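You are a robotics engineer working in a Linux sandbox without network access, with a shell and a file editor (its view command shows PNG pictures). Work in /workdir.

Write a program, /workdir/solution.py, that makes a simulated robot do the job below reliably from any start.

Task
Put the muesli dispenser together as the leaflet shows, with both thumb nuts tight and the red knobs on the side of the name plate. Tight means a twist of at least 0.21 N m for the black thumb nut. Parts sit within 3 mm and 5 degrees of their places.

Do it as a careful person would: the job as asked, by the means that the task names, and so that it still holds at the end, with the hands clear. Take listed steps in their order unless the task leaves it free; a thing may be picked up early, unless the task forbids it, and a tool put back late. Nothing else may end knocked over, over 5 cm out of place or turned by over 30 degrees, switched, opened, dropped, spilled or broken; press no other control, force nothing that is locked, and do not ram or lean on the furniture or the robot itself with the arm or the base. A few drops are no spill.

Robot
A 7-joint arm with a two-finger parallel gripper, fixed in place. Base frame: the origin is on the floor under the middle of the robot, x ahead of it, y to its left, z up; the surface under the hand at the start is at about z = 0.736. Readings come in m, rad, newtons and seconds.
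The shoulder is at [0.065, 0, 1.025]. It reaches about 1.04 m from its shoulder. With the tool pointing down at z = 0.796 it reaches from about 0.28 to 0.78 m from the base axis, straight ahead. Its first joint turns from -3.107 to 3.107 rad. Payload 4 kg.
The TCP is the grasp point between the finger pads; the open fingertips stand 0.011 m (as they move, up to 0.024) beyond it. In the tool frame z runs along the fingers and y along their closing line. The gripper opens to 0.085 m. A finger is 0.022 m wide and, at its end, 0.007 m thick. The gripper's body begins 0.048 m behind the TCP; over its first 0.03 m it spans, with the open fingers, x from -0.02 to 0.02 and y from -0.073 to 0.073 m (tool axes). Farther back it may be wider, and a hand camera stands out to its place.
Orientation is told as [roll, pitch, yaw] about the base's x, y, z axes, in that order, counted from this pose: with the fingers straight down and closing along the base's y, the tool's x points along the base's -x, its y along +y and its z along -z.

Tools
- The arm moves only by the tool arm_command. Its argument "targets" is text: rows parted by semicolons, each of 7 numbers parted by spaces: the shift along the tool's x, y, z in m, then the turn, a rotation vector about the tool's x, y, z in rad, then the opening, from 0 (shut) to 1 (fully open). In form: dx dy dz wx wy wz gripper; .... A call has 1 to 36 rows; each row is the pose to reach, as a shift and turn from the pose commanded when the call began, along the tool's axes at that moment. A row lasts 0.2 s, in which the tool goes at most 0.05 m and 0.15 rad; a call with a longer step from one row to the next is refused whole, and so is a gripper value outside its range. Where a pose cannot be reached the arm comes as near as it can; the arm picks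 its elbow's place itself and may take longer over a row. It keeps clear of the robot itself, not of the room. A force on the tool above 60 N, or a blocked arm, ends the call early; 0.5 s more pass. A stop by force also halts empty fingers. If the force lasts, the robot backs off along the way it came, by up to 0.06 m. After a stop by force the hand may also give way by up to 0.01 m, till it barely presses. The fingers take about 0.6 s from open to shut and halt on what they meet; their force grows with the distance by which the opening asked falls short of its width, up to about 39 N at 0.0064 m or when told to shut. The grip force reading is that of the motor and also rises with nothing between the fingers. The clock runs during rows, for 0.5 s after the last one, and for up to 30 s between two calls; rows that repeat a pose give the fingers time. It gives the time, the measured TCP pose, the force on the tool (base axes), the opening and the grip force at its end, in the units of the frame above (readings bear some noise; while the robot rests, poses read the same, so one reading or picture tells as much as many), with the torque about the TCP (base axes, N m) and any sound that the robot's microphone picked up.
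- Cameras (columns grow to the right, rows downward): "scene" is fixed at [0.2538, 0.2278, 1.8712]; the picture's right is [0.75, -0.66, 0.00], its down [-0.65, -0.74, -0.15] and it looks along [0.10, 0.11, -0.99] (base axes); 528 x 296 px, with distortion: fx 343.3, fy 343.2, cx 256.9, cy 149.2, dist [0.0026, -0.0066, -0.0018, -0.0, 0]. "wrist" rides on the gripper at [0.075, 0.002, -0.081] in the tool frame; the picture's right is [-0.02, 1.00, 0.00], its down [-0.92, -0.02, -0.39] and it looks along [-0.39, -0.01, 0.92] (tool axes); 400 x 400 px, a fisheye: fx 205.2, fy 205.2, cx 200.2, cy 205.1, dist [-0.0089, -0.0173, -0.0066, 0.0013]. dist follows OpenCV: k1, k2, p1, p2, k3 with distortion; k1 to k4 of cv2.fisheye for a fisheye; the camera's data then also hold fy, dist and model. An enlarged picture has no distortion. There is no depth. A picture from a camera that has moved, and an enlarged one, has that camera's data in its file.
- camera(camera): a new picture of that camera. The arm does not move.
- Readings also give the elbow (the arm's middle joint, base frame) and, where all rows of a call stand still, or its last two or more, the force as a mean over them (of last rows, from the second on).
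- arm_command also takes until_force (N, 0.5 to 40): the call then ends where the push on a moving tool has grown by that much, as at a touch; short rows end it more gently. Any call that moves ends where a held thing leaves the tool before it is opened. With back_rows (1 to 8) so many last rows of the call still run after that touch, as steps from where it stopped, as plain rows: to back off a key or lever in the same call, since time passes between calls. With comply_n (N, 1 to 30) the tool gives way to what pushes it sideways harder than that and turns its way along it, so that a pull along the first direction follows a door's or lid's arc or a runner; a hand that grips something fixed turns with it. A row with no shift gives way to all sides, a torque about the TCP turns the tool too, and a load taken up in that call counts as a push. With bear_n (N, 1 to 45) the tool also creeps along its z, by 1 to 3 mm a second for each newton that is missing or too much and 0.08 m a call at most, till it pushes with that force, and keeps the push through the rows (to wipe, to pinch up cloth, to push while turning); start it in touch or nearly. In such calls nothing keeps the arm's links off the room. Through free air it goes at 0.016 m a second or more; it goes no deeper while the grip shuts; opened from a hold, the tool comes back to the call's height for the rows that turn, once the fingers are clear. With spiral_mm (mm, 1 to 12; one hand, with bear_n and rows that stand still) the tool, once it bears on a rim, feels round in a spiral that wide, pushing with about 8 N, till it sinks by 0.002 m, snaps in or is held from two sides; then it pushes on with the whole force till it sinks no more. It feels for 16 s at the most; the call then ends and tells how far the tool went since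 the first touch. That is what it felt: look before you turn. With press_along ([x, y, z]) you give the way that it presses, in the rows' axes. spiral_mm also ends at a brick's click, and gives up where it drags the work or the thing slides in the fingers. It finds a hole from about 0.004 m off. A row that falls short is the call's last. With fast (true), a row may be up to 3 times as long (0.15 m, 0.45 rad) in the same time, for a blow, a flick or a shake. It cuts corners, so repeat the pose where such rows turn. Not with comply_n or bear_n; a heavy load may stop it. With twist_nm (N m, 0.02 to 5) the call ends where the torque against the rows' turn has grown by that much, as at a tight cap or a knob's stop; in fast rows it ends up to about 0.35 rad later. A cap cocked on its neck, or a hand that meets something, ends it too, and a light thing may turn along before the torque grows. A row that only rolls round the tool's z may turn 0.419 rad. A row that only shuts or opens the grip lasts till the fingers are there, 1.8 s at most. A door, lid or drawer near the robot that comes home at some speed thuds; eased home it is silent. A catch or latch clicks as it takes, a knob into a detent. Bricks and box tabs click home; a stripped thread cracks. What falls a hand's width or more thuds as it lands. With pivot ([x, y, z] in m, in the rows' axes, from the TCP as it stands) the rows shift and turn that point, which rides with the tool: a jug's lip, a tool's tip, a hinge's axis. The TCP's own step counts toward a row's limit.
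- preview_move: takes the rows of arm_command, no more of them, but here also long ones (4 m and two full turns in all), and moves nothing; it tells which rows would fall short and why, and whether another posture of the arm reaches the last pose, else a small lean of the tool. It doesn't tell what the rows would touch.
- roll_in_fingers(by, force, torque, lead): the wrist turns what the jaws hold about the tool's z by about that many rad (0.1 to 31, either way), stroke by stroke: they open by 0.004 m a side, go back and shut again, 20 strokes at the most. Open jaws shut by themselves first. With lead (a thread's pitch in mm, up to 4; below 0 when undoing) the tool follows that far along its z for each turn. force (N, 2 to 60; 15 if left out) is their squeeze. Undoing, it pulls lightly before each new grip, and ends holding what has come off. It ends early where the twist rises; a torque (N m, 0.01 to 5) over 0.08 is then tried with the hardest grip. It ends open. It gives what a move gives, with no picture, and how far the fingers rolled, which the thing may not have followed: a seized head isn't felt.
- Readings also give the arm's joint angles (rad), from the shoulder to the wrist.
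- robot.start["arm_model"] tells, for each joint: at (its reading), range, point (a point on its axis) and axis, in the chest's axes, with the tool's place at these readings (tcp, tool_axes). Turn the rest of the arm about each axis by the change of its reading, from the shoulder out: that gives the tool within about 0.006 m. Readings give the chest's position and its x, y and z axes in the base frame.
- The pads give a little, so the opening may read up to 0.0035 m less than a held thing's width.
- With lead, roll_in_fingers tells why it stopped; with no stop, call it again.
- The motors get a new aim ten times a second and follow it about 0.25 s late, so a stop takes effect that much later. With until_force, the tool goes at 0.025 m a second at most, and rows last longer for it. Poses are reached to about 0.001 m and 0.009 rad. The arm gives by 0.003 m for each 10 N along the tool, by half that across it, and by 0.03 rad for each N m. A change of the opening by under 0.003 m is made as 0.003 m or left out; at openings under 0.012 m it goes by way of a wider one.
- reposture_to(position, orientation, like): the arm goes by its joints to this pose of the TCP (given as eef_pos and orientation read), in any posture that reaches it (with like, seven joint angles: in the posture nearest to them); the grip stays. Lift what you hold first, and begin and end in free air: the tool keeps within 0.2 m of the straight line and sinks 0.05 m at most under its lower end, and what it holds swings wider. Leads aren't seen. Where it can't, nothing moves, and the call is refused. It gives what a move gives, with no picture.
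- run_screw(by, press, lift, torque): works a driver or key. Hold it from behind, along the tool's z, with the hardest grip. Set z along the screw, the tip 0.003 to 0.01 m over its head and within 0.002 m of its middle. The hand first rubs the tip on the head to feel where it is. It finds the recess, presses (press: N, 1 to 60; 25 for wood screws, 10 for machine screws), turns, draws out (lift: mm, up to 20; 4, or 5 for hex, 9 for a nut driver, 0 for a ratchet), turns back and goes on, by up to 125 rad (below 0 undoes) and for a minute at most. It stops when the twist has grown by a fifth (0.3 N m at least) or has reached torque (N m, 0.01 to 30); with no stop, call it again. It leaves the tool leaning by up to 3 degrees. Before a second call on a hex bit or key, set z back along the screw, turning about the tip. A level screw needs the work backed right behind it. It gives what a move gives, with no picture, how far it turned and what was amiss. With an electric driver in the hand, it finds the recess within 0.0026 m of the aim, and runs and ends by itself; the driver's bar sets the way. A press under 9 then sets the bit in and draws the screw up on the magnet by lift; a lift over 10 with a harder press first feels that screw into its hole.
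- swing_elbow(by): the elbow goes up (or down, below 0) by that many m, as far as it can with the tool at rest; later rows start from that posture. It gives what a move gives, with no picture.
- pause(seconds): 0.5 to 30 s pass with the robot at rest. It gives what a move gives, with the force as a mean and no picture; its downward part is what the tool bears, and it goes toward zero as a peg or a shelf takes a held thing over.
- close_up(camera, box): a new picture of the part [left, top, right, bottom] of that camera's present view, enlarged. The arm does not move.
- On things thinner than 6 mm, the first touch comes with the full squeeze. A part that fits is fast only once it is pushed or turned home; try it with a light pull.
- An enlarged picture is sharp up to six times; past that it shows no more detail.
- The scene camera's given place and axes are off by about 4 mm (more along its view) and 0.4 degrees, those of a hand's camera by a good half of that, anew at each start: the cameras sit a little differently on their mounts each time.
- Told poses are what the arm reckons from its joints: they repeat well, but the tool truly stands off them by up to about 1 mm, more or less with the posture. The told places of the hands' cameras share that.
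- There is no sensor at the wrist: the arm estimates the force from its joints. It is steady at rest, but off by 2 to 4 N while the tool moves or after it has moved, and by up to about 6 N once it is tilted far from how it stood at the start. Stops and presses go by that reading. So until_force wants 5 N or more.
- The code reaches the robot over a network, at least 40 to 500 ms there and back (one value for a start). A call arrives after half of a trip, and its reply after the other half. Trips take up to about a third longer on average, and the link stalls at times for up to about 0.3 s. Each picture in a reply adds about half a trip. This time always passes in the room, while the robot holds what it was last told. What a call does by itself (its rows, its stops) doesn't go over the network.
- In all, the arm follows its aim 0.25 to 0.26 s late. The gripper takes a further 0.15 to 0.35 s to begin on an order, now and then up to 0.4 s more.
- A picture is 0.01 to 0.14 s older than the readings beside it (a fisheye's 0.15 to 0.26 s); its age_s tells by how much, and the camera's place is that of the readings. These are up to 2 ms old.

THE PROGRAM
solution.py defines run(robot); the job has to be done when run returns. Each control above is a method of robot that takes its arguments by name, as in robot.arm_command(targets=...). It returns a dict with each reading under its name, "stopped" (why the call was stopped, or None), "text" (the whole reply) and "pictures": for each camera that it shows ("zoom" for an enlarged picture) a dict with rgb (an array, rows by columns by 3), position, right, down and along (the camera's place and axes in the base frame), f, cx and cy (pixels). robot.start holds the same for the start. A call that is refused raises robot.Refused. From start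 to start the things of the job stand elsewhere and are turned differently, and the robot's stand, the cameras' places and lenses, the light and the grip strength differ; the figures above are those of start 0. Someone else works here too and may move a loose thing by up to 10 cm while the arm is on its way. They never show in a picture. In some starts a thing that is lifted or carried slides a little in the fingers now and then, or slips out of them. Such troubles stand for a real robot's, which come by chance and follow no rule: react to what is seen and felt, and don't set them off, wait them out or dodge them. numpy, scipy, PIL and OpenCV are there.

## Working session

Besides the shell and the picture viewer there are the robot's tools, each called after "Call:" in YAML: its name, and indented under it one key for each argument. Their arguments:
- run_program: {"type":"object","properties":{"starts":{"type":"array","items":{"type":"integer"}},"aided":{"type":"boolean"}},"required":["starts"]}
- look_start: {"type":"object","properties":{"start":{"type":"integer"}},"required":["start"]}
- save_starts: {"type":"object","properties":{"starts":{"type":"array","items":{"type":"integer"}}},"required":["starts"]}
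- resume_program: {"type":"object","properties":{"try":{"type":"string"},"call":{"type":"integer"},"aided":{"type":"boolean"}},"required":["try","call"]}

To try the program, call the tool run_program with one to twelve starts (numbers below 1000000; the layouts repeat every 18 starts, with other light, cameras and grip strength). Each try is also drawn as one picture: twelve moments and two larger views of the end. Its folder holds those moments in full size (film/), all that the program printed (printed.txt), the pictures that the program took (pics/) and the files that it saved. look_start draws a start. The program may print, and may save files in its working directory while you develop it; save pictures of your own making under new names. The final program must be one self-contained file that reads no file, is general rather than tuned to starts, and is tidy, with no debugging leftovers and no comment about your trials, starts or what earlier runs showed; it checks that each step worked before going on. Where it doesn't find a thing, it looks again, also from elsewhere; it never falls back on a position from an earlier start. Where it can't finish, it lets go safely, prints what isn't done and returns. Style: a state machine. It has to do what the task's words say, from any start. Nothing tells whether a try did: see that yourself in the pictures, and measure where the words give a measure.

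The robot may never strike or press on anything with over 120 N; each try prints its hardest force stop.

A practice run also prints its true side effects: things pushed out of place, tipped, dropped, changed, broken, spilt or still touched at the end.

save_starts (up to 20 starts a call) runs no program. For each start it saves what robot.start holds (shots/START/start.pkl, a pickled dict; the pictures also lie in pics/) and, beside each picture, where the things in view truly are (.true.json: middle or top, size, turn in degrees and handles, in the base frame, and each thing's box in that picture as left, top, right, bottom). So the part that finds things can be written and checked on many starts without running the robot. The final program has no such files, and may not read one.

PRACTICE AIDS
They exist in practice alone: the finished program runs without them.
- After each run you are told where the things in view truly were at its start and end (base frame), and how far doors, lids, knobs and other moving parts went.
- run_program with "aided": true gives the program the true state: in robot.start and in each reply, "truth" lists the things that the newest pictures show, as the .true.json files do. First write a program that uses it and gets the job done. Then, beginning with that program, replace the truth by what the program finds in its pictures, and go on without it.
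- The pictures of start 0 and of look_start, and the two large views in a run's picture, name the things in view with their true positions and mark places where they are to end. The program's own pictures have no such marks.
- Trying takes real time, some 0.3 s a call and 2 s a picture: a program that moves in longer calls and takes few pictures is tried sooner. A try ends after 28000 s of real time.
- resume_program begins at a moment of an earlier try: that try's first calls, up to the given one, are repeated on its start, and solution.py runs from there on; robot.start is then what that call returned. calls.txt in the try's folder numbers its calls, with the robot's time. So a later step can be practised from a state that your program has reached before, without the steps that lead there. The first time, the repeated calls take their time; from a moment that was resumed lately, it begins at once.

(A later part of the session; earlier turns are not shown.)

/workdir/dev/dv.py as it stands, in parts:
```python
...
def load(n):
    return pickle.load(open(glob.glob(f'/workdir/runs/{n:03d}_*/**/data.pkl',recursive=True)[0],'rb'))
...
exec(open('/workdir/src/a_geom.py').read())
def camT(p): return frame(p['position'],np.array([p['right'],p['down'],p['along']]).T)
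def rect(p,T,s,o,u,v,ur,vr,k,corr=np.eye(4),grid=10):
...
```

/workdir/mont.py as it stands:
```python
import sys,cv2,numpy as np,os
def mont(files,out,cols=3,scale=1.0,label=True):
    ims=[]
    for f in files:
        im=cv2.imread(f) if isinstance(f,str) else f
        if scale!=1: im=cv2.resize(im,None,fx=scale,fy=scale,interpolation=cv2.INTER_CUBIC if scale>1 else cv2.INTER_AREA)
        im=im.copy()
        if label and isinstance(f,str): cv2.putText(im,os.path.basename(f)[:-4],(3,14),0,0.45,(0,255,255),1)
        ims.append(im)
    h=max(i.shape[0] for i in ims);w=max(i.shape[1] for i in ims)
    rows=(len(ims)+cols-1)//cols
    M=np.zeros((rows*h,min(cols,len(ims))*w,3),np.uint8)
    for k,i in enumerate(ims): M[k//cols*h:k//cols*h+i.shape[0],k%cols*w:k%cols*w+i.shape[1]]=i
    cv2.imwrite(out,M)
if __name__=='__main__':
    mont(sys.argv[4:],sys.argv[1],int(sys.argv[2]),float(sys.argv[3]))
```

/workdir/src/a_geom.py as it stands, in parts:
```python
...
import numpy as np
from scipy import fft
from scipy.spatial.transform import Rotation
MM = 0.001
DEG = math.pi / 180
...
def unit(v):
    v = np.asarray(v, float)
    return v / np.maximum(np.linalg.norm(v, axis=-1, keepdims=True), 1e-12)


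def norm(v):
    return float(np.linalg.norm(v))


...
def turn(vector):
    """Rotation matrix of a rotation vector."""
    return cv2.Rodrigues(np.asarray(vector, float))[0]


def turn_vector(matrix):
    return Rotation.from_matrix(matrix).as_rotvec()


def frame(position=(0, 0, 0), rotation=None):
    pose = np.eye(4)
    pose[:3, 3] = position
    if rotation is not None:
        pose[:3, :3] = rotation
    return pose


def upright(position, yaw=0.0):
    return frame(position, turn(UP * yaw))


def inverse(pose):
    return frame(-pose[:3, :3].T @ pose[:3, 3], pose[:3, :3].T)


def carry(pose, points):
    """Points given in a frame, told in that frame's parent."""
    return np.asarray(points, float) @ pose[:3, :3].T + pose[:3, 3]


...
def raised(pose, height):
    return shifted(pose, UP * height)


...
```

View /workdir/tmp/a.png

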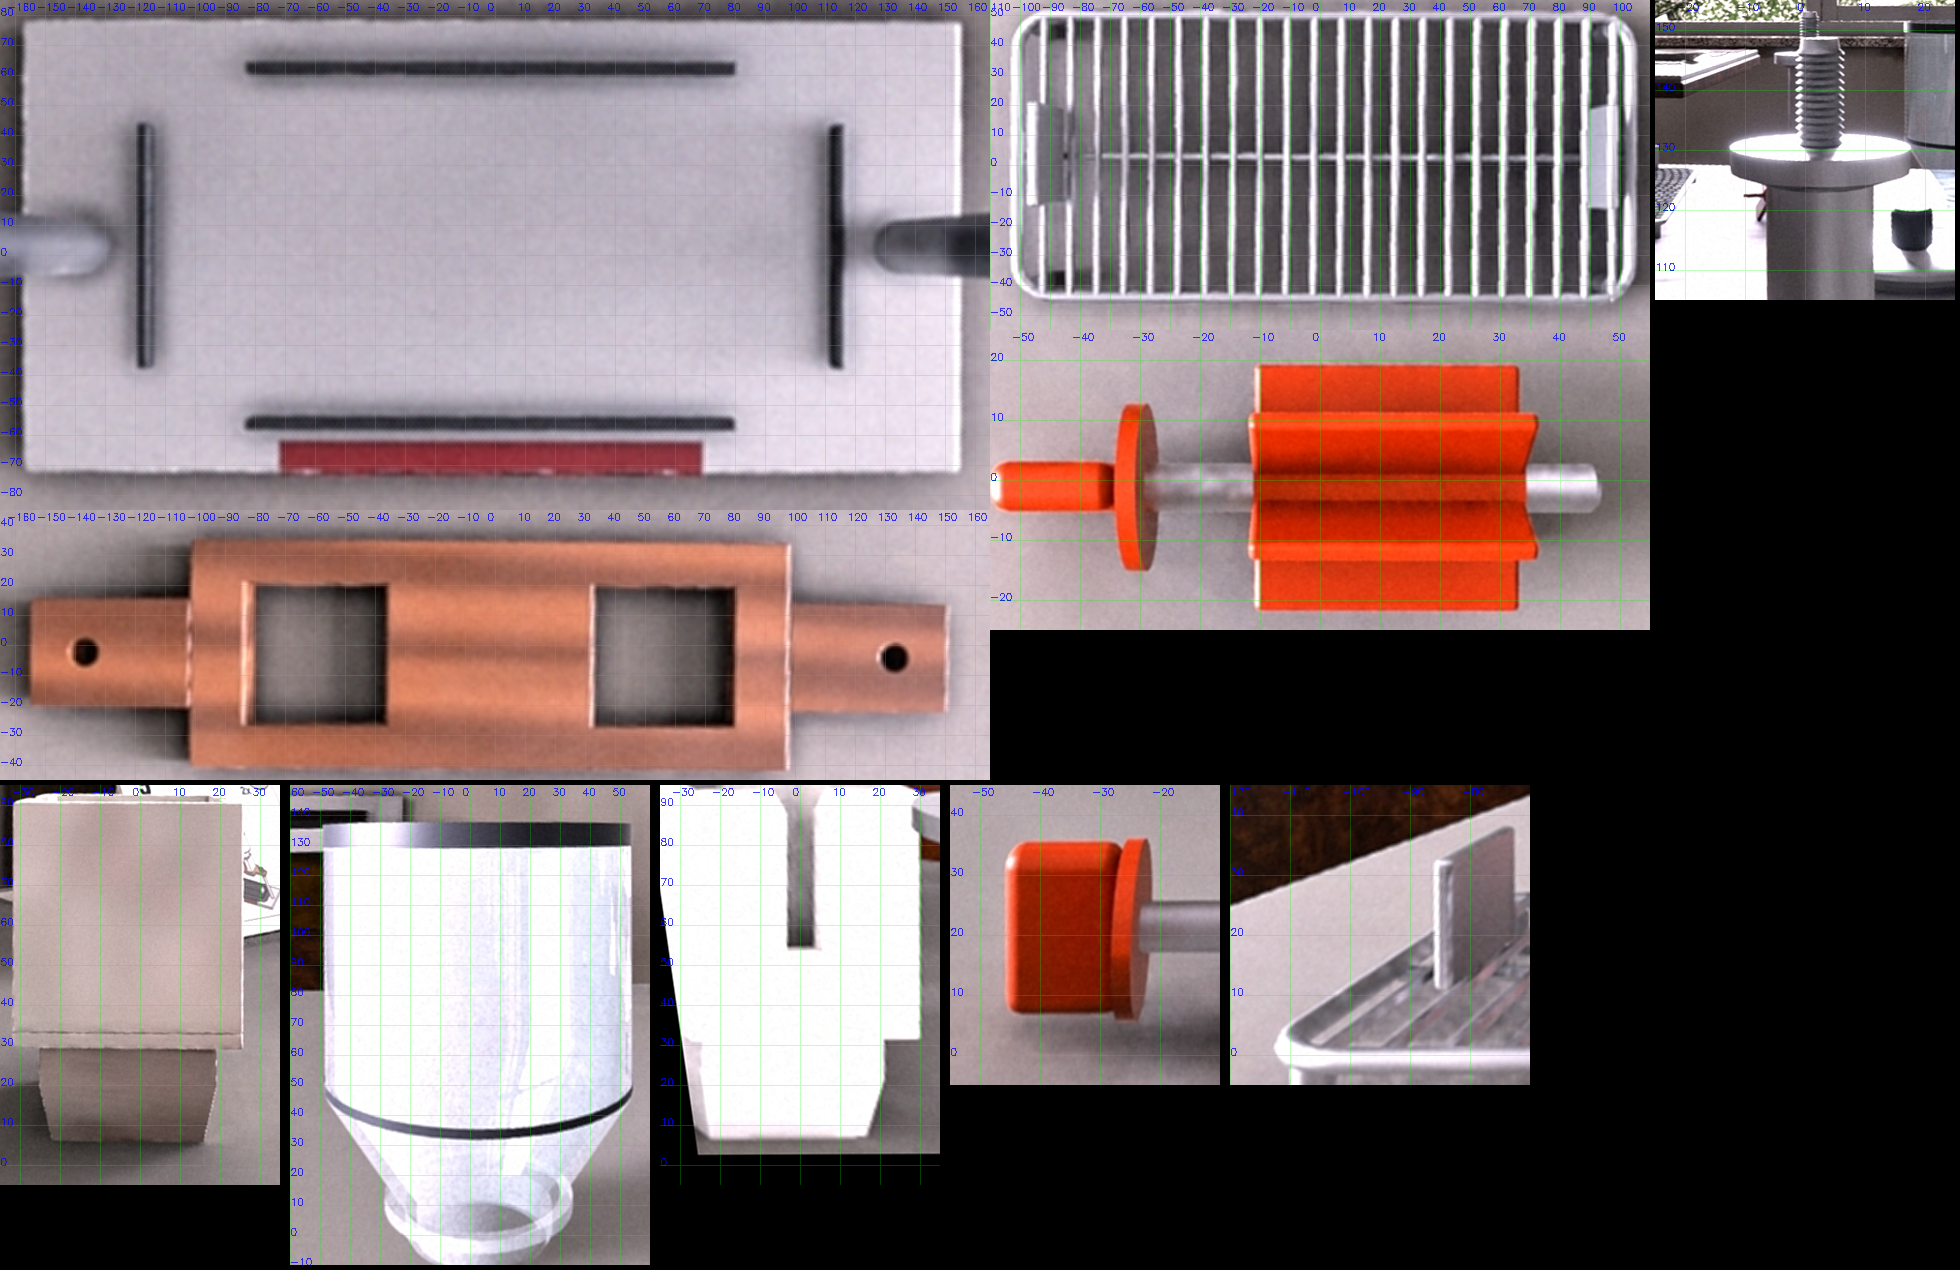

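```bash
cd /workdir; sed -i 's/^from scipy import fft$/from scipy.spatial import ConvexHull/' src/a_geom.py; cat > src/b_shape.py <<'E'

# -------------------------------------------------------------------- shapes

PLAIN, DARK, RED, HAND = range(4)


def circle(radius, sides=48):
    angles = np.arange(sides) * 2 * math.pi / sides
    return radius * np.stack([np.cos(angles), np.sin(angles)], 1)


def oblong(half_x, half_y, corner=0.0):
    """Outline of a rectangle, anticlockwise, its corners rounded or not."""
    points = []
    for k, (sx, sy) in enumerate(((1, 1), (-1, 1), (-1, -1), (1, -1))):
        for angle in (k + np.linspace(0, 1, 4 if corner else 1)) * math.pi / 2:
            points.append((sx * (half_x - corner) + corner * math.cos(angle),
                           sy * (half_y - corner) + corner * math.sin(angle)))
    return np.array(points)


def level(outline, z):
    return np.column_stack([outline, np.full(len(outline), float(z))])


def along_line(corners, spacing, closed=False):
    """Evenly spaced points on a polyline, and its direction at each."""
    corners = np.asarray(corners, float)
    if closed:
        corners = np.vstack([corners, corners[:1]])
    steps = np.diff(corners, axis=0)
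    ends = np.cumsum(np.linalg.norm(steps, axis=1))
    count = max(1, int(ends[-1] / spacing + 0.537))
    at = (np.arange(count) + 0.5) * ends[-1] / count
    piece = np.searchsorted(ends, at)
    directions = unit(steps[piece])
    return corners[piece + 1] - directions * (ends[piece] - at)[:, None], directions


class Shape:
    """A thing's form in mm: convex solids, and points on the edges that a camera may see."""

    def __init__(self, spacing):
        self.spacing = spacing
        self.solids = []
        self.points = np.zeros((0, 3))
        self.directions = np.zeros((0, 3))
        self.radii = np.zeros(0)
        self.always = np.zeros(0, bool)
        self.centre, self.reach = np.zeros(3), 0.0

    def edge(self, corners, closed=False, radius=0.0, always=False, spacing=None):
        """A sharp edge, or both sides of a rod. With always, the thing itself never hides it."""
        points, directions = along_line(corners, spacing or self.spacing, closed)
        for side in (radius, -radius) if radius else (0.0,):
            self.points = np.vstack([self.points, points])
            self.directions = np.vstack([self.directions, directions])
            self.radii = np.append(self.radii, np.full(len(points), side))
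            self.always = np.append(self.always, np.full(len(points), always))

    def solid(self, corners, paint):
        planes = np.unique(ConvexHull(corners).equations.round(4), axis=0)
        centre = (corners.min(0) + corners.max(0)) / 2
        self.solids.append((planes, paint, centre, np.linalg.norm(corners - centre, axis=1).max(), corners))
        every = np.vstack([solid[4] for solid in self.solids])
        self.centre = (every.min(0) + every.max(0)) / 2
        self.reach = np.linalg.norm(every - self.centre, axis=1).max()

    def prism(self, foot, top, paint=PLAIN, place=np.eye(4), ribs=True, spacing=None):
        foot, top = carry(place, foot), carry(place, top)
        self.solid(np.vstack([foot, top]), paint)
        self.edge(foot, closed=True, spacing=spacing)
        self.edge(top, closed=True, spacing=spacing)
        for rib in zip(foot, top) if ribs else ():
            self.edge(rib, spacing=spacing)

    def block(self, x, y, z, paint=PLAIN, place=np.eye(4), rounding=0.0):
        low, high = np.sort([x, y, z]).T + np.array([[rounding], [-rounding]])
        outline = oblong(*(high - low)[:2] / 2) + (high + low)[:2] / 2
        foot, top = level(outline, low[2]), level(outline, high[2])
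        if not rounding:
            self.prism(foot, top, paint, place)
            return
        ball = rounding * unit(np.mgrid[-1:2, -1:2, -1:2].reshape(3, -1).T)
        self.solid(carry(place, (np.vstack([foot, top])[:, None] + ball).reshape(-1, 3)), paint)
        for k in range(4):
            for rod in ((foot[k - 1], foot[k]), (top[k - 1], top[k]), (foot[k], top[k])):
                self.edge(carry(place, rod), radius=rounding)

    def drum(self, radius, z, paint=PLAIN, place=np.eye(4), top_radius=None, spacing=None):
        sides = 72 if radius > 30 else 36
        foot, top = level(circle(radius, sides), z[0]), level(circle(top_radius or radius, sides), z[1])
        self.prism(foot, top, paint, place, ribs=False, spacing=spacing)
        if top_radius is None:
            self.edge(carry(place, [(0, 0, z[0]), (0, 0, z[1])]), radius=radius, spacing=spacing)


class Body:
    """A shape at a place and in a size."""

    def __init__(self, kind, shape, pose, size=1.0):
        self.kind, self.shape, self.pose, self.size = kind, shape, pose, size

    def at(self, pose):
        return Body(self.kind, self.shape, pose, self.size)

    def point(self, local):
        return carry(self.pose, np.asarray(local, float) * self.size * MM)

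    def local(self, points):
        return carry(inverse(self.pose), points) / (self.size * MM)

    def seat(self, local, yaw=0.0):
        """The pose at a point of the body, turned about the body's z."""
        return self.pose @ upright(np.asarray(local, float) * self.size * MM, yaw)

    @property
    def position(self):
        return self.pose[:3, 3]

    @property
    def centre(self):
        return self.point(self.shape.centre)

    @property
    def reach(self):
        return self.shape.reach * self.size * MM

    def first_hits(self, eye, rays, depth, paint):
        """Lower depth, and set paint, where the unit rays from the eye meet this body first."""
        origin, rays = self.local(eye), rays @ self.pose[:3, :3]
        for planes, colour, centre, reach, _ in self.shape.solids:
            offset = centre - origin
            near = np.flatnonzero(offset @ offset - (rays @ offset) ** 2 < reach ** 2)
            if not near.size:
                continue
            slope = rays[near] @ planes[:, :3].T + 1e-12
            cut = -(planes[:, :3] @ origin + planes[:, 3]) / slope * self.size * MM
            enter = np.where(slope < 0, cut, -np.inf).max(1)
            hit = (enter > 0) & (enter < np.where(slope > 0, cut, np.inf).min(1)) & (enter < depth[near])
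            depth[near[hit]], paint[near[hit]] = enter[hit], colour

    def distance_to(self, points, limit):
        """A lower bound on the distance from the points, no more than the limit."""
        scale = self.size * MM
        points, least = self.local(points), limit / scale
        points = points[np.linalg.norm(points - self.shape.centre, axis=1) < self.shape.reach + least]
        for planes, _, _, _, corners in self.shape.solids if len(points) else ():
            outside = np.maximum(np.maximum(corners.min(0) - points, points - corners.max(0)), 0)
            rough = np.linalg.norm(outside, axis=1)
            near = rough <= max(least, 0)
            if near.any():
                depth = (points[near] @ planes[:, :3].T + planes[:, 3]).max(1)
                least = min(least, np.where(depth > 0, np.maximum(depth, rough[near]), depth).min())
        return least * scale

    def skin(self):
        return self.point(self.shape.points)


def clearance(body, others, limit=0.02):
    """How near a body comes to any of the others, up to the limit."""
    least, skin = limit, body.skin()
    for other in others:
        if norm(other.centre - body.centre) < other.reach + body.reach + least:
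            least = other.distance_to(skin, least)
            if least < 0:
                break
            least = body.distance_to(other.skin()[::2], least)
    return least

E
cat > src/d_vision.py <<'E'

# -------------------------------------------------------------------- vision

class Lens:
    """One camera: its data, and how it truly sits against its told place."""

    def __init__(self, name, picture):
        self.name, self.data = name, picture
        self.error = np.eye(4)

    def pixel(self, local):
        """Where a point in the camera's axes shows in the whole picture."""
        data, side = self.data, max(norm(local[:2]), 1e-9)
        angle = math.atan2(side, local[2])
        if data.get("model") == "fisheye":
            spread = angle * (1 + sum(k * angle ** (2 * i + 2) for i, k in enumerate(data["dist"])))
        else:
            spread = math.tan(min(angle, 1.4))
        return np.array([data["cx"], data["cy"]]) + data["f"] * spread * local[:2] / side


def told_pose(picture):
    axes = np.array([picture["right"], picture["down"], picture["along"]], float).T
    left, _, right = np.linalg.svd(axes)
    return frame(picture["position"], left @ right)


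class View:
    """An enlarged picture, with the hand as it stood then."""

    def __init__(self, picture, lens, hand):
        self.lens, self.hand, self.told = lens, hand, told_pose(picture)
        self.focal, self.middle = picture["f"], np.array([picture["cx"], picture["cy"]])
        self.image = cv2.GaussianBlur(picture["rgb"].astype(np.float32), (0, 0), 0.7)
        self.limits = np.array(self.image.shape[1::-1])

    @property
    def pose(self):
        return self.told @ self.lens.error

    def project(self, points):
        local = carry(inverse(self.pose), points)
        depth = np.maximum(local[..., 2], 1e-4)
        return self.focal * local[..., :2] / depth[..., None] + self.middle, depth

    def rays(self, pixels):
        return unit(level((pixels - self.middle) / self.focal, 1)) @ self.pose[:3, :3].T

    def shows(self, pixels, margin=3):
        return ((pixels > margin) & (pixels < self.limits - 1 - margin)).all(-1)

    def colours(self, pixels):
        return cv2.remap(self.image, pixels.astype(np.float32), None, cv2.INTER_LINEAR,
                         borderMode=cv2.BORDER_REPLICATE)

    def first_hits(self, pixels, bodies):
        eye, rays = self.pose[:3, 3], self.rays(pixels)
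        depth, paint = np.full(len(rays), 9.0), np.full(len(rays), PLAIN)
        for body in bodies:
            offset = body.centre - eye
            if (offset @ offset - (rays @ offset) ** 2 < body.reach ** 2).any():
                body.first_hits(eye, rays, depth, paint)
        return depth, paint


class Outline:
    """The edge points of a body that a view should show, and the contrast expected across each."""

    def __init__(self, view, body, others):
        self.view, self.body = view, body
        shape, eye = body.shape, view.pose[:3, 3]
        points, directions = body.skin(), shape.directions @ body.pose[:3, :3].T
        radii = (shape.radii * body.size * MM)[:, None]
        side = np.cross(directions, points - eye)
        sine = np.clip(radii / np.maximum(np.linalg.norm(side, axis=1, keepdims=True), 1e-6), -1, 1)
        points = points + radii * (unit(side) * np.sqrt(1 - sine ** 2) + np.cross(directions, unit(side)) * sine)
        pixels, depth = view.project(points)
        run = (view.project(points + directions * 1e-4)[0] - pixels) * (depth / view.focal / 1e-4)[:, None]
        index = np.flatnonzero(view.shows(pixels) & (np.linalg.norm(run, axis=1) > 0.2))
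        points, pixels, depth = points[index], pixels[index], depth[index]
        normals = unit(run[index][:, ::-1] * (1, -1))
        step = normals * np.maximum(0.8, 0.45 * MM * view.focal / depth)[:, None]
        distance = np.linalg.norm(points - eye, axis=1)

        def both_sides(bodies, times=1):
            found = view.first_hits(np.vstack([pixels - times * step, pixels + times * step]), bodies)
            return found[0].reshape(2, -1), found[1].reshape(2, -1)

        own, own_paint = both_sides([body])
        rest, rest_paint = both_sides(others)
        paint = np.where(own < rest, own_paint, rest_paint)
        slack = 4 * MM + np.sqrt(2 * np.abs(radii[index, 0]) * np.linalg.norm(step, axis=1) * depth / view.focal)
        behind = own.max(0) > distance + slack
        painted = (own_paint[0] != own_paint[1]) & (np.abs(own - distance).min(0) < slack)
        covered = np.minimum(rest, both_sides([view.hand], 5)[0]).min(0) < distance - slack
        keep = (behind & (own.min(0) < distance + slack) | painted | shape.always[index]) & ~covered
        dark, red = (paint == DARK).astype(int), (paint == RED).astype(int)
        self.index = index[keep]
        self.local, self.normals = body.local(points[keep]), normals[keep]
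        self.lighter = (dark[0] - dark[1])[keep]
        self.redder = np.where(self.lighter == 0, (red[1] - red[0])[keep], 0)
        self.found = self.strength = None

    def __len__(self):
        return len(self.local)

    def contrasts(self, span):
        """How much of the expected contrast there is at each pixel step across each edge point."""
        pixels = self.view.project(self.body.point(self.local))[0]
        across = pixels[:, None] + self.normals[:, None] * np.arange(-span - 1, span + 2)[:, None]
        run = (self.normals[:, ::-1] * (1, -1))[:, None]
        colours = sum(self.view.colours(across + run * k) for k in (-2.4, -1.2, 0, 1.2, 2.4)) / 5
        light = cv2.blur(colours.mean(2), (15, 1), borderType=cv2.BORDER_REPLICATE)[:, 1:-1] + 25
        change = (colours[:, 2:] - colours[:, :-2]) / light[..., None]
        contrast = np.sqrt(change.mean(2) ** 2 + 3 * change.var(2))
        redness = change[..., 0] - change[..., 1:].mean(2)
        contrast = np.where(self.redder[:, None] != 0, 1.5 * self.redder[:, None] * redness, contrast)
        contrast = np.where(self.lighter[:, None] != 0, self.lighter[:, None] * change[..., 0], contrast)
        return pixels, contrast * self.view.shows(across[:, 1:-1], 1)

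    def match(self, distance):
        """Note the strongest picture edges within that distance of each edge point."""
        depth = np.median(self.view.project(self.body.point(self.local))[1])
        span = int(np.clip(distance * self.view.focal / depth, 4, 40))
        pixels, contrast = self.contrasts(span)
        left, mid, right = contrast[:, :-2], contrast[:, 1:-1], contrast[:, 2:]
        peaks = np.where((mid >= left) & (mid > right) & (mid > 0.035), mid, 0)
        fine = np.clip((left - right) / (2 * np.minimum(left - 2 * mid + right, -1e-6)), -0.5, 0.5)
        best = np.argsort(-peaks, axis=1)[:, :4]
        peaks = np.take_along_axis(peaks, best, 1)
        self.strength = peaks / (peaks + 0.12) * np.sqrt(peaks / (peaks[:, :1] + 1e-9))
        self.found = (pixels * self.normals).sum(1)[:, None] + best + np.take_along_axis(fine, best, 1) - span + 1

    def misses(self, blur):
        """For each point: pixels to its edge, the trust in that edge, and pixels gained per shift."""
        view = self.view
        points = self.body.point(self.local)
        pixels, depth = view.project(points)
        gaps = self.found - (pixels * self.normals).sum(1)[:, None]
        spread = np.maximum(blur * view.focal / depth, 0.7)
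        trust = self.strength * np.exp(-0.5 * (gaps / spread[:, None]) ** 2)
        best = trust.argmax(1)[:, None]
        trust = np.take_along_axis(trust, best, 1)[:, 0]
        slope = np.column_stack([self.normals * view.focal, -((pixels - view.middle) * self.normals).sum(1)])
        slope = slope / depth[:, None] @ view.pose[:3, :3].T
        return points, np.take_along_axis(gaps, best, 1)[:, 0], trust, spread, slope


def twist_columns(pose, points, slope):
    """Pixels gained per shift and turn of a frame, in its own axes."""
    return np.hstack([slope @ pose[:3, :3], np.cross(points - pose[:3, 3], slope) @ pose[:3, :3]])


def twisted(pose, twist):
    return pose @ frame(twist[:3], turn(twist[3:6]))

E
cat > dev/mdl.py <<'E'
import sys
from dv import *
for f in ('b_shape','d_vision'): exec(open(f'/workdir/src/{f}.py').read())
ALONG_Y=frame(rotation=turn([-math.pi/2,0,0]))
def base(h=8,rx=81,ry0=56.5,ry1=60.5,rz=12,sx0=112,sx1=116,sy=40,nx=70,ny=-65,ny2=-75.3,nz=8.3,px=135,pr=9,cr=15,cz0=126,cz1=130,sr=3.8,top=148,W=75):
    s=Shape(5)
    s.block((-155,155),(-W,W),(0,h))
    s.block((-nx,nx),(ny2,ny),(0.5,nz),RED)
    for k in(-1,1):
        s.block((-rx,rx),(k*ry0,k*ry1),(h,rz),DARK); s.block((k*sx0,k*sx1),(-sy,sy),(h,rz),DARK)
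        p=frame((k*px,0,0)); s.drum(pr,(h,cz0),place=p); s.drum(cr,(cz0,cz1),place=p,spacing=2); s.drum(sr,(cz1,top),place=p,spacing=1.5)
    return s
def pan(L=110,W=55,h=18,c=5,t=3,fl=2,L0=110,W0=55):
    s=Shape(4); s.prism(level(oblong(L0,W0,c),0),level(oblong(L,W,c),h),DARK,ribs=False)
    s.edge(level(oblong(L-t,W-t,2),h),closed=True,always=True); return s
def grate(L=102,W=47,c=10,z=8,r=2,tx0=88,tx1=91,ty=16,tz0=10,tz=32,pitch=9,wz=9,wr=1,fx=96,fy=41,fr=3):
    s=Shape(3); s.edge(level(oblong(L,W,c),z),True,r,True)
    for k in(-1,1):
        s.block((k*tx0,k*tx1),(-ty,ty),(tz0,tz))
        for j in(-1,1): s.drum(fr,(0,6),place=frame((k*fx,j*fy,0)))
    for i in range(22): s.edge([((i-10.5)*pitch,-40,wz),((i-10.5)*pitch,40,wz)],radius=wr,always=True,spacing=20)
    return s
def deck(L=153,M=100,W=38,E=18,h=10,x0=34,x1=82,w=24,hx=135,hr=4.7):
    s=Shape(4); s.block((-x0,x0),(-W,W),(0,h),RED)
    for k in(-1,1):
        s.block((k*x1,k*M),(-W,W),(0,h),RED); s.block((k*M,k*L),(-E,E),(0,h),RED)
        for j in(-1,1): s.block((k*x0,k*x1),(j*w,j*W),(0,h),RED)
        s.drum(hr,(h-5,h+0.05),DARK,frame((k*hx,0,0)),spacing=1.5,top_radius=hr)
    return s
def chute(o=29,i=25,z0=28,z1=90,sp=23.3,zs=18,ft=20.5,sw=4.5,sz=53,cw=8,cz=85,fl=32):
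    s=Shape(2.5)
    s.prism(level(oblong(ft,ft),0),level(oblong(sp,sp),zs)); s.block((-sp,sp),(-sp,sp),(zs,z0)); s.block((-o,o),(-o,o),(z0,fl))
    for k in(-1,1):
        s.block((k*i,k*o),(-o,o),(fl,z1)); s.block((-sw,sw),(k*i,k*o),(fl,sz))
        for j in(-1,1):
            pr=[(sw,fl),(i,fl),(i,z1),(cw,z1),(sw,cz)]
            s.prism(*[np.array([(j*x,k*y,z) for x,z in pr]) for y in(i,o)])
    return s
def wheel(R=20.3,t=1.5,L=22,hub=6,ar=4,a1=36,d0=-39,d1=-43,dr=15,wt=4,wh=14,w1=-62,rr=3,pr=1):
    s=Shape(2)
    for k in range(3): s.block((-R,R),(-L,L),(-t,t),RED,frame(rotation=turn([0,k*math.pi/3,0])),pr)
    s.drum(hub,(-L,L),RED,ALONG_Y); s.drum(ar,(d0,a1),PLAIN,ALONG_Y); s.drum(dr,(d1,d0),RED,ALONG_Y)
    s.block((-wt,wt),(w1,d1+1),(-wh,wh),RED,rounding=rr); return s
def hopper(R=50,top=136,b0=129,r0=46,r1=48.5,fr=31,f0=8,f1=12,nr=24,n0=22,ri=47,cr=26,ni=20):
    s=Shape(3)
    s.drum(R-0.2,(r0,top+0.02)); s.drum(R,(b0,top),DARK); s.drum(R,(r0,r1),DARK)
    s.drum(cr,(f1,r0),top_radius=R-0.2); s.drum(fr,(f0,f1)); s.drum(n0,(0,f0),top_radius=nr)
    s.edge(level(circle(ri,72),top),True,always=True); s.edge(level(circle(ni),0),True,always=True)
    return s
def lid(R=52,z0=6,z1=9,z2=14,kr=11,k1=34,k2=36,k3=9.5,pr=46):
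    s=Shape(3); s.drum(pr,(0,z0)); s.drum(R,(z0,z1)); s.drum(R-0.5,(z1,z2),top_radius=kr-0.5); s.drum(kr,(z2,k1),DARK,spacing=1.5); s.drum(kr,(k1,k2),DARK,top_radius=k3,spacing=1.5); return s
def nut(R=14,z0=4,z1=16,br=10,hr=4):
    s=Shape(1); s.drum(br,(0,z0),DARK); s.prism(level(circle(R,12),z0),level(circle(R,12),z1),DARK); s.edge(level(circle(hr),z1),True,always=True); return s
import inspect,json,os
B=dict(base=base,pan=pan,grate=grate,deck=deck,chute=chute,wheel=wheel,hopper=hopper,lid=lid,nut=nut)
def defaults(f): return {k:float(v.default) for k,v in inspect.signature(f).parameters.items()}
def fingers():
    s=Shape(6)
    for k in(-1,1): s.block((-13,13),(k*41,k*60),(-30,13),HAND); s.block((-20,20),(k*10,k*75),(-90,-26),HAND)
    return s
def overlay(ol,k=2):
    v=ol.view; im=cv2.resize(v.image[:,:,::-1].astype('u1'),None,fx=k,fy=k,interpolation=cv2.INTER_CUBIC)
    if len(ol):
        ol.match(0.001); P,g,t,sp,_=ol.misses(0.0004)
        for u,tt in zip(v.project(P)[0],t): cv2.circle(im,tuple(int(x) for x in ((u+0.5)*k-0.5)*8),8,(0,200,0) if tt>0.12 else (255,0,255),-1,cv2.LINE_AA,3)
    return im
if __name__=='__main__':
    D=load(5); P=D['pics']; idx=dict(base=0,pan=0,grate=0,deck=0,chute=0,wheel=1,hopper=1,lid=1,nut=1); T={}
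    for t in D['truth']: T.setdefault(t['name'].split()[-1],[]).append(upright([*t['centre'][:2],0.7387],t['yaw']*DEG))
    S=0.949; lens=Lens('wrist',{}); F=fingers()
    dims={k:defaults(f) for k,f in B.items()}; d0={k:dict(v) for k,v in dims.items()}
    bodies={k:Body(k,B[k](),T[k][idx[k]],S) for k in B}
    bodies['wheel'].pose=bodies['wheel'].seat((0,13,18.3))
    views=[];st=[]
    for i,p in enumerate(P):
        v=View(p,lens,Body('hand',F,p['tool'])); v.tag='base' if p['tag']=='post' else p['tag']; v.i=i
        if not st or norm(st[-1]-p['position'])>0.002: st.append(p['position'])
        v.st=len(st)-1; views.append(v)
    off=np.zeros((len(st),6)); names=list(B); col={};n=8
    for k in names: col[k]=n; n+=6+len(dims[k])
    sc=n; n+=6*len(st); z0=0.7387
    for it,(rng,blur,dsig) in enumerate([(6,3,.01),(5,2,.01),(4,2,.3),(4,1.5,1),(3,1.2,2),(3,1,2),(2,.7,2),(2,.5,2),(1.5,.4,2),(1,.3,2),(1,.25,2),(1,.25,2)]):
        dP={}
        for k in names:
            b=bodies[k]; b.shape=B[k](**dims[k]); b.size=S; dP[k]=[]
            for d in dims[k]:
                s2=B[k](**{**dims[k],d:dims[k][d]+1e-5}); dP[k].append(((s2.points-b.shape.points)/1e-5,(np.abs(s2.radii)-np.abs(b.shape.radii))/1e-5))
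        ols=[Outline(v,bodies[v.tag],[b for k,b in bodies.items() if k!=v.tag]) for v in views]; ols=[o for o in ols if len(o)>3]
        for o in ols:
            o.match(rng*MM); rd=unit(o.local-o.body.shape.points[o.index]); o.dP=np.array([a[o.index]+r[o.index,None]*rd for a,r in dP[o.view.tag]])
        for inner in range(4):
            H=np.zeros((n,n));g=np.zeros(n);stat={}
            for o in ols:
                X,gap,tr,sp,sl=o.misses(blur*MM); b=o.body; k=b.kind; v=o.view
                Jc=-twist_columns(v.pose,X,sl)
                J=np.hstack([Jc,((X-b.position)*sl).sum(1)[:,None]/S,sl[:,2:3],twist_columns(b.pose,X,sl),np.einsum('dnk,nk->nd',o.dP,sl@b.pose[:3,:3])*S*MM,Jc])
                c=np.r_[0:8,col[k]:col[k]+6+len(dims[k]),sc+6*v.st:sc+6*v.st+6]; w=tr/sp**2*0.5
                H[np.ix_(c,c)]+=J.T@(J*w[:,None]); g[c]+=J.T@(w*gap); stat.setdefault(k,[]).extend(tr>0.12)
            sig=np.r_[[.003]*3,[.005]*3,.01,.002];cur=np.zeros(8)
            for k in names:
                sig=np.r_[sig,.01,.01,.001 if k=='wheel' else 1e-7,*([.02]*2 if k=='wheel' else [1e-6]*2),1e-6 if k in('hopper','lid') else .1,[dsig]*len(dims[k])]; cur=np.r_[cur,np.zeros(6),[dims[k][d]-d0[k][d] for d in dims[k]]]
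            sig=np.r_[sig,np.tile([.0004]*3+[.0012]*3,len(st))];cur=np.r_[cur,off.ravel()]
            Hh=H+np.diag(sig**-2.); x=np.linalg.solve(Hh,g-cur/sig**2)
            lens.error=twisted(lens.error,x[:6]); S+=x[6]; z0+=x[7]; dx=x[sc:].reshape(-1,6); off+=dx
            for v in views: v.told=twisted(v.told,dx[v.st])
            for k in names:
                b=bodies[k]; b.pose=raised(twisted(b.pose,x[col[k]:col[k]+6]),x[7]); b.size=S
                for j,d in enumerate(dims[k]): dims[k][d]+=x[col[k]+6+j]
            for o in ols: k=o.body.kind; o.local=o.local+np.einsum('dnk,d->nk',o.dP,x[col[k]+6:col[k]+6+len(dims[k])])
    sd=np.sqrt(np.diag(np.linalg.inv(Hh)))
    print('S',S,'z0',z0,'cam',lens.error[:3,3].round(4),turn_vector(lens.error[:3,:3]).round(4),'station rms',(off.std(0)*1e3).round(2))
    for k in names:
        print(k,'%.2f'%np.mean(stat[k]),bodies[k].position.round(4),(turn_vector(bodies[k].pose[:3,:3])/DEG).round(1),' '.join('%s=%.2f%s'%(d,v,'?' if sd[col[k]+6+j]>.5 else '') for j,(d,v) in enumerate(dims[k].items())))
    for o in ols: cv2.imwrite(f'/workdir/tmp/o{o.view.i}.png',overlay(o,1.25))
E
cd dev; time python3 mdl.py; cd ..; python3 mont.py tmp/a.png 4 1 tmp/o{16,32,38,63,78,101,103,106,111,115,120,122}.png
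```

```text
S 0.9586908292789814 z0 0.7396747751959998 cam [-0.0032 -0.0004 -0.0026] [ 0.0023  0.0022 -0.0049] station rms [0.24 0.48 0.53 0.98 0.9  0.88]
base 0.85 [0.5123 0.0258 0.7397] [  0.    0.  -85.8] h=10.46 rx=79.49 ry0=56.60 ry1=59.73 rz=17.74 sx0=111.60 sx1=114.58 sy=39.78 nx=70.09 ny=-61.72 ny2=-75.79 nz=9.03 px=135.08 pr=8.94 cr=15.02 cz0=127.16 cz1=127.15 sr=4.00 top=143.51 W=74.50
pan 0.89 [0.2755 0.3303 0.7397] [  0.   -0.  104.6] L=108.83 W=53.00 h=17.07 c=6.33 t=-0.00 fl=2.00? L0=109.44 W0=54.10
grate 0.77 [ 0.4114 -0.4058  0.7397] [-0. -0. 95.] L=102.94 W=46.92 c=11.16 z=9.90 r=1.05 tx0=86.49 tx1=89.35 ty=15.84 tz0=8.96 tz=32.23 pitch=9.00 wz=9.95 wr=0.00 fx=96.43 fy=43.05 fr=2.79
deck 0.75 [ 0.3586 -0.002   0.7397] [  0.    0.  -79.1] L=152.68 M=99.43 W=37.71 E=17.88 h=9.14 x0=34.17 x1=81.49 w=23.75 hx=134.76 hr=4.46
chute 0.89 [0.5444 0.361  0.7397] [  0.   -0.  153.6] o=29.01 i=25.03 z0=26.91 z1=89.07 sp=23.10 zs=15.92? ft=20.42 sw=4.49 sz=49.33 cw=7.37 cz=84.40 fl=31.26?
wheel 0.92 [ 0.5174 -0.3689  0.7562] [-0.   0.1  0.2] R=20.67 t=1.59 L=22.18 hub=6.91 ar=4.07 a1=34.30 d0=-40.14 d1=-43.16 dr=13.94 wt=4.08 wh=14.28 w1=-63.52 rr=4.08 pr=1.59
hopper 0.87 [ 0.6546 -0.3643  0.7397] [-0.  0. 16.] R=50.33 top=133.90 b0=127.29 r0=49.90 r1=52.76 fr=31.14 f0=8.73 f1=12.96 nr=24.00? n0=24.46 ri=50.23 cr=26.00? ni=20.26
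lid 0.95 [ 0.5862 -0.2269  0.7397] [ -0.  -0. -71.] R=52.21 z0=6.75 z1=10.09 z2=14.59 kr=11.88 k1=32.68 k2=34.83 k3=9.95 pr=44.55
nut 0.93 [ 0.7235 -0.2231  0.7397] [   0.    -0.  -176.1] R=14.17 z0=2.94? z1=14.12? br=10.00? hr=4.08
real	0m25.557s
user	0m30.686s
sys	0m0.756s
```

View /workdir/tmp/a.png

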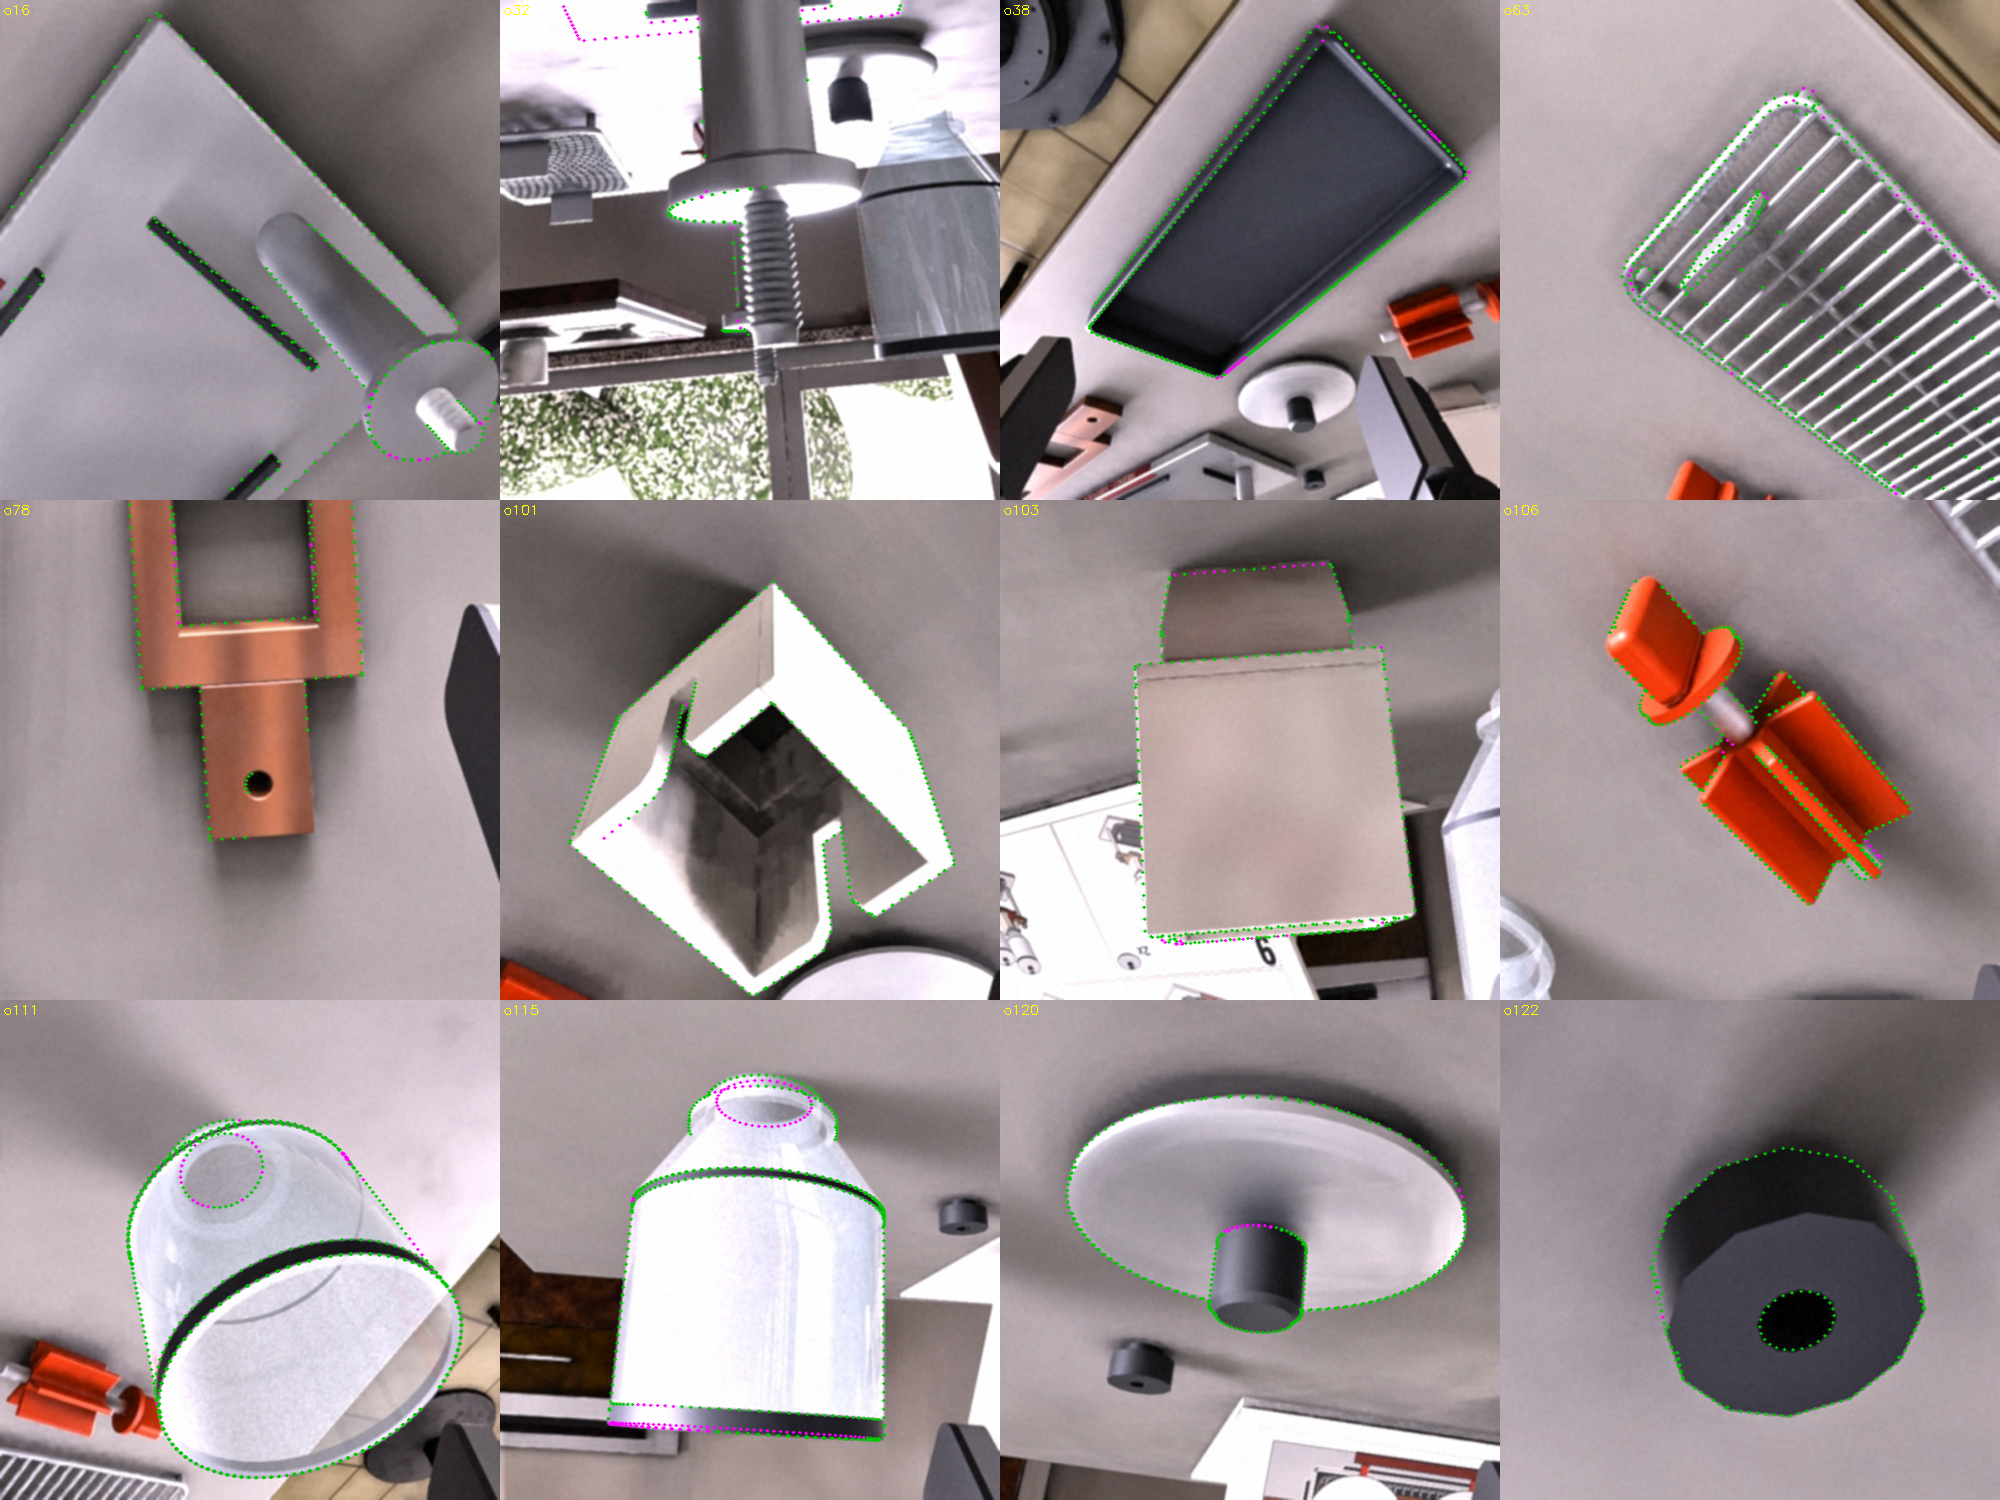

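```bash
cd /workdir/dev; python3 - <<'E'
import re
s=open('mdl.py').read()
s=s.replace("h=8,rx=81,ry0=56.5,ry1=60.5,rz=12,sx0=112,sx1=116,sy=40,nx=70,ny=-65,ny2=-75.3,nz=8.3","h=12,rx=80,ry0=57,ry1=60,rz=19,sx0=112,sx1=115,sy=40,nx=70,ny=-64,ny2=-75.4,nz=12.3")
s=s.replace("r0=46,r1=48.5","r0=51,r1=54").replace("f0=8,f1=12,nr=24,n0=22","f0=10,f1=14,nr=24.4,n0=24").replace("sz=53","sz=50.5")
s=s.replace("z=8,r=2,tx0=88,tx1=91","z=10,r=1.6,tx0=87,tx1=90").replace("wz=9,wr=1","wz=11,wr=1").replace("L=102,W=47,c=10","L=102.5,W=47.5,c=11")
s=s.replace("S=0.949;","S=0.9496;").replace("0.7387","0.7386").replace(".01,.002];cur","float(sys.argv[1]),float(sys.argv[2])];cur")
s=s.replace("[(6,3,.01),(5,2,.01),(4,2,.3),(4,1.5,1),(3,1.2,2),(3,1,2),(2,.7,2),(2,.5,2),","[(6,3,.01),(5,2,.01),(4,1.5,.01),(3,1,.01),(3,1,.03),(2,.8,.1),(2,.7,.3),(2,.5,1),(2,.5,2),")
s=s.replace("    s.edge(level(oblong(L-t,W-t,2),h),closed=True,always=True); return s","    return s")
s=s.replace("s.edge(level(circle(ni),0),True,always=True)","pass")
open('mdl.py','w').write(s)
E
python3 mdl.py 1e-6 1e-7; python3 mdl.py 0.01 0.002 | head -3; cd ..;  python3 mont.py tmp/a.png 3 1 tmp/o{32,78,31}.png
```

```text
S 0.9496000613155599 z0 0.7386000044389336 cam [-0.0031 -0.0006  0.    ] [ 0.0023  0.002  -0.0044] station rms [0.21 0.23 0.39 0.84 0.62 0.54]
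base 0.83 [0.5123 0.0259 0.7386] [  0.    0.  -85.8] h=13.12 rx=79.48 ry0=56.47 ry1=59.68 rz=20.21 sx0=111.54 sx1=114.57 sy=39.69 nx=71.11? ny=-61.59 ny2=-75.51 nz=11.70 px=135.09 pr=8.93 cr=14.99 cz0=125.41 cz1=129.54 sr=4.00 top=145.94 W=74.16
pan 0.83 [0.2765 0.3313 0.7386] [  0.   -0.  104.6] L=109.29 W=54.71 h=17.10 c=5.83 t=3.00? fl=2.00? L0=109.98 W0=54.68
grate 0.75 [ 0.4112 -0.4052  0.7386] [ 0.  0. 95.] L=101.49 W=47.03 c=10.11 z=10.37 r=1.09 tx0=86.90 tx1=87.90 ty=15.85 tz0=8.52 tz=33.38 pitch=9.00 wz=11.37 wr=1.11 fx=95.43 fy=40.84 fr=2.84
deck 0.75 [ 0.3586 -0.0019  0.7386] [  0.    0.  -79.1] L=152.98 M=99.62 W=37.78 E=17.91 h=9.24 x0=34.22 x1=81.69 w=23.82 hx=135.04 hr=4.46
chute 0.89 [0.5445 0.3611 0.7386] [  0.   -0.  153.6] o=28.98 i=24.99 z0=27.90 z1=89.92 sp=23.06 zs=16.38 ft=20.08 sw=4.49 sz=50.11 cw=7.34 cz=85.25 fl=32.12?
wheel 0.92 [ 0.5175 -0.3691  0.7559] [-0.   0.1  0.2] R=20.60 t=1.59 L=22.10 hub=6.89 ar=4.05 a1=34.17 d0=-39.99 d1=-43.00 dr=13.88 wt=4.06 wh=14.22 w1=-63.28 rr=4.06 pr=1.59
hopper 0.84 [ 0.6547 -0.3643  0.7386] [-0. -0. 16.] R=50.36 top=135.14 b0=128.49 r0=51.07 r1=53.93 fr=31.16 f0=9.88 f1=14.19? nr=24.40? n0=23.61 ri=47.01 cr=26.00? ni=20.00?
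lid 0.95 [ 0.5864 -0.2269  0.7386] [ -0.  -0. -71.] R=52.12 z0=7.46 z1=10.77 z2=15.27 kr=11.86 k1=33.32 k2=35.46 k3=9.94 pr=43.63
nut 0.94 [ 0.7234 -0.2232  0.7386] [   0.    -0.  -176.3] R=14.08 z0=4.11? z1=15.22? br=11.04? hr=4.05
S 0.9531201423882939 z0 0.7387283510813161 cam [-0.0031 -0.0005 -0.0012] [ 0.0023  0.002  -0.0044] station rms [0.2  0.23 0.4  0.84 0.62 0.53]
base 0.83 [0.5123 0.0258 0.7387] [  0.    0.  -85.8] h=12.98 rx=79.48 ry0=56.46 ry1=59.67 rz=20.08 sx0=111.54 sx1=114.55 sy=39.68 nx=70.84 ny=-61.62 ny2=-75.56 nz=11.50 px=135.08 pr=8.93 cr=14.98 cz0=125.26 cz1=129.39 sr=4.01 top=145.73 W=74.16
pan 0.83 [0.2765 0.3313 0.7387] [  0.   -0.  104.6] L=109.42 W=54.77 h=17.14 c=5.65 t=3.00? fl=2.00? L0=110.12 W0=54.74
```

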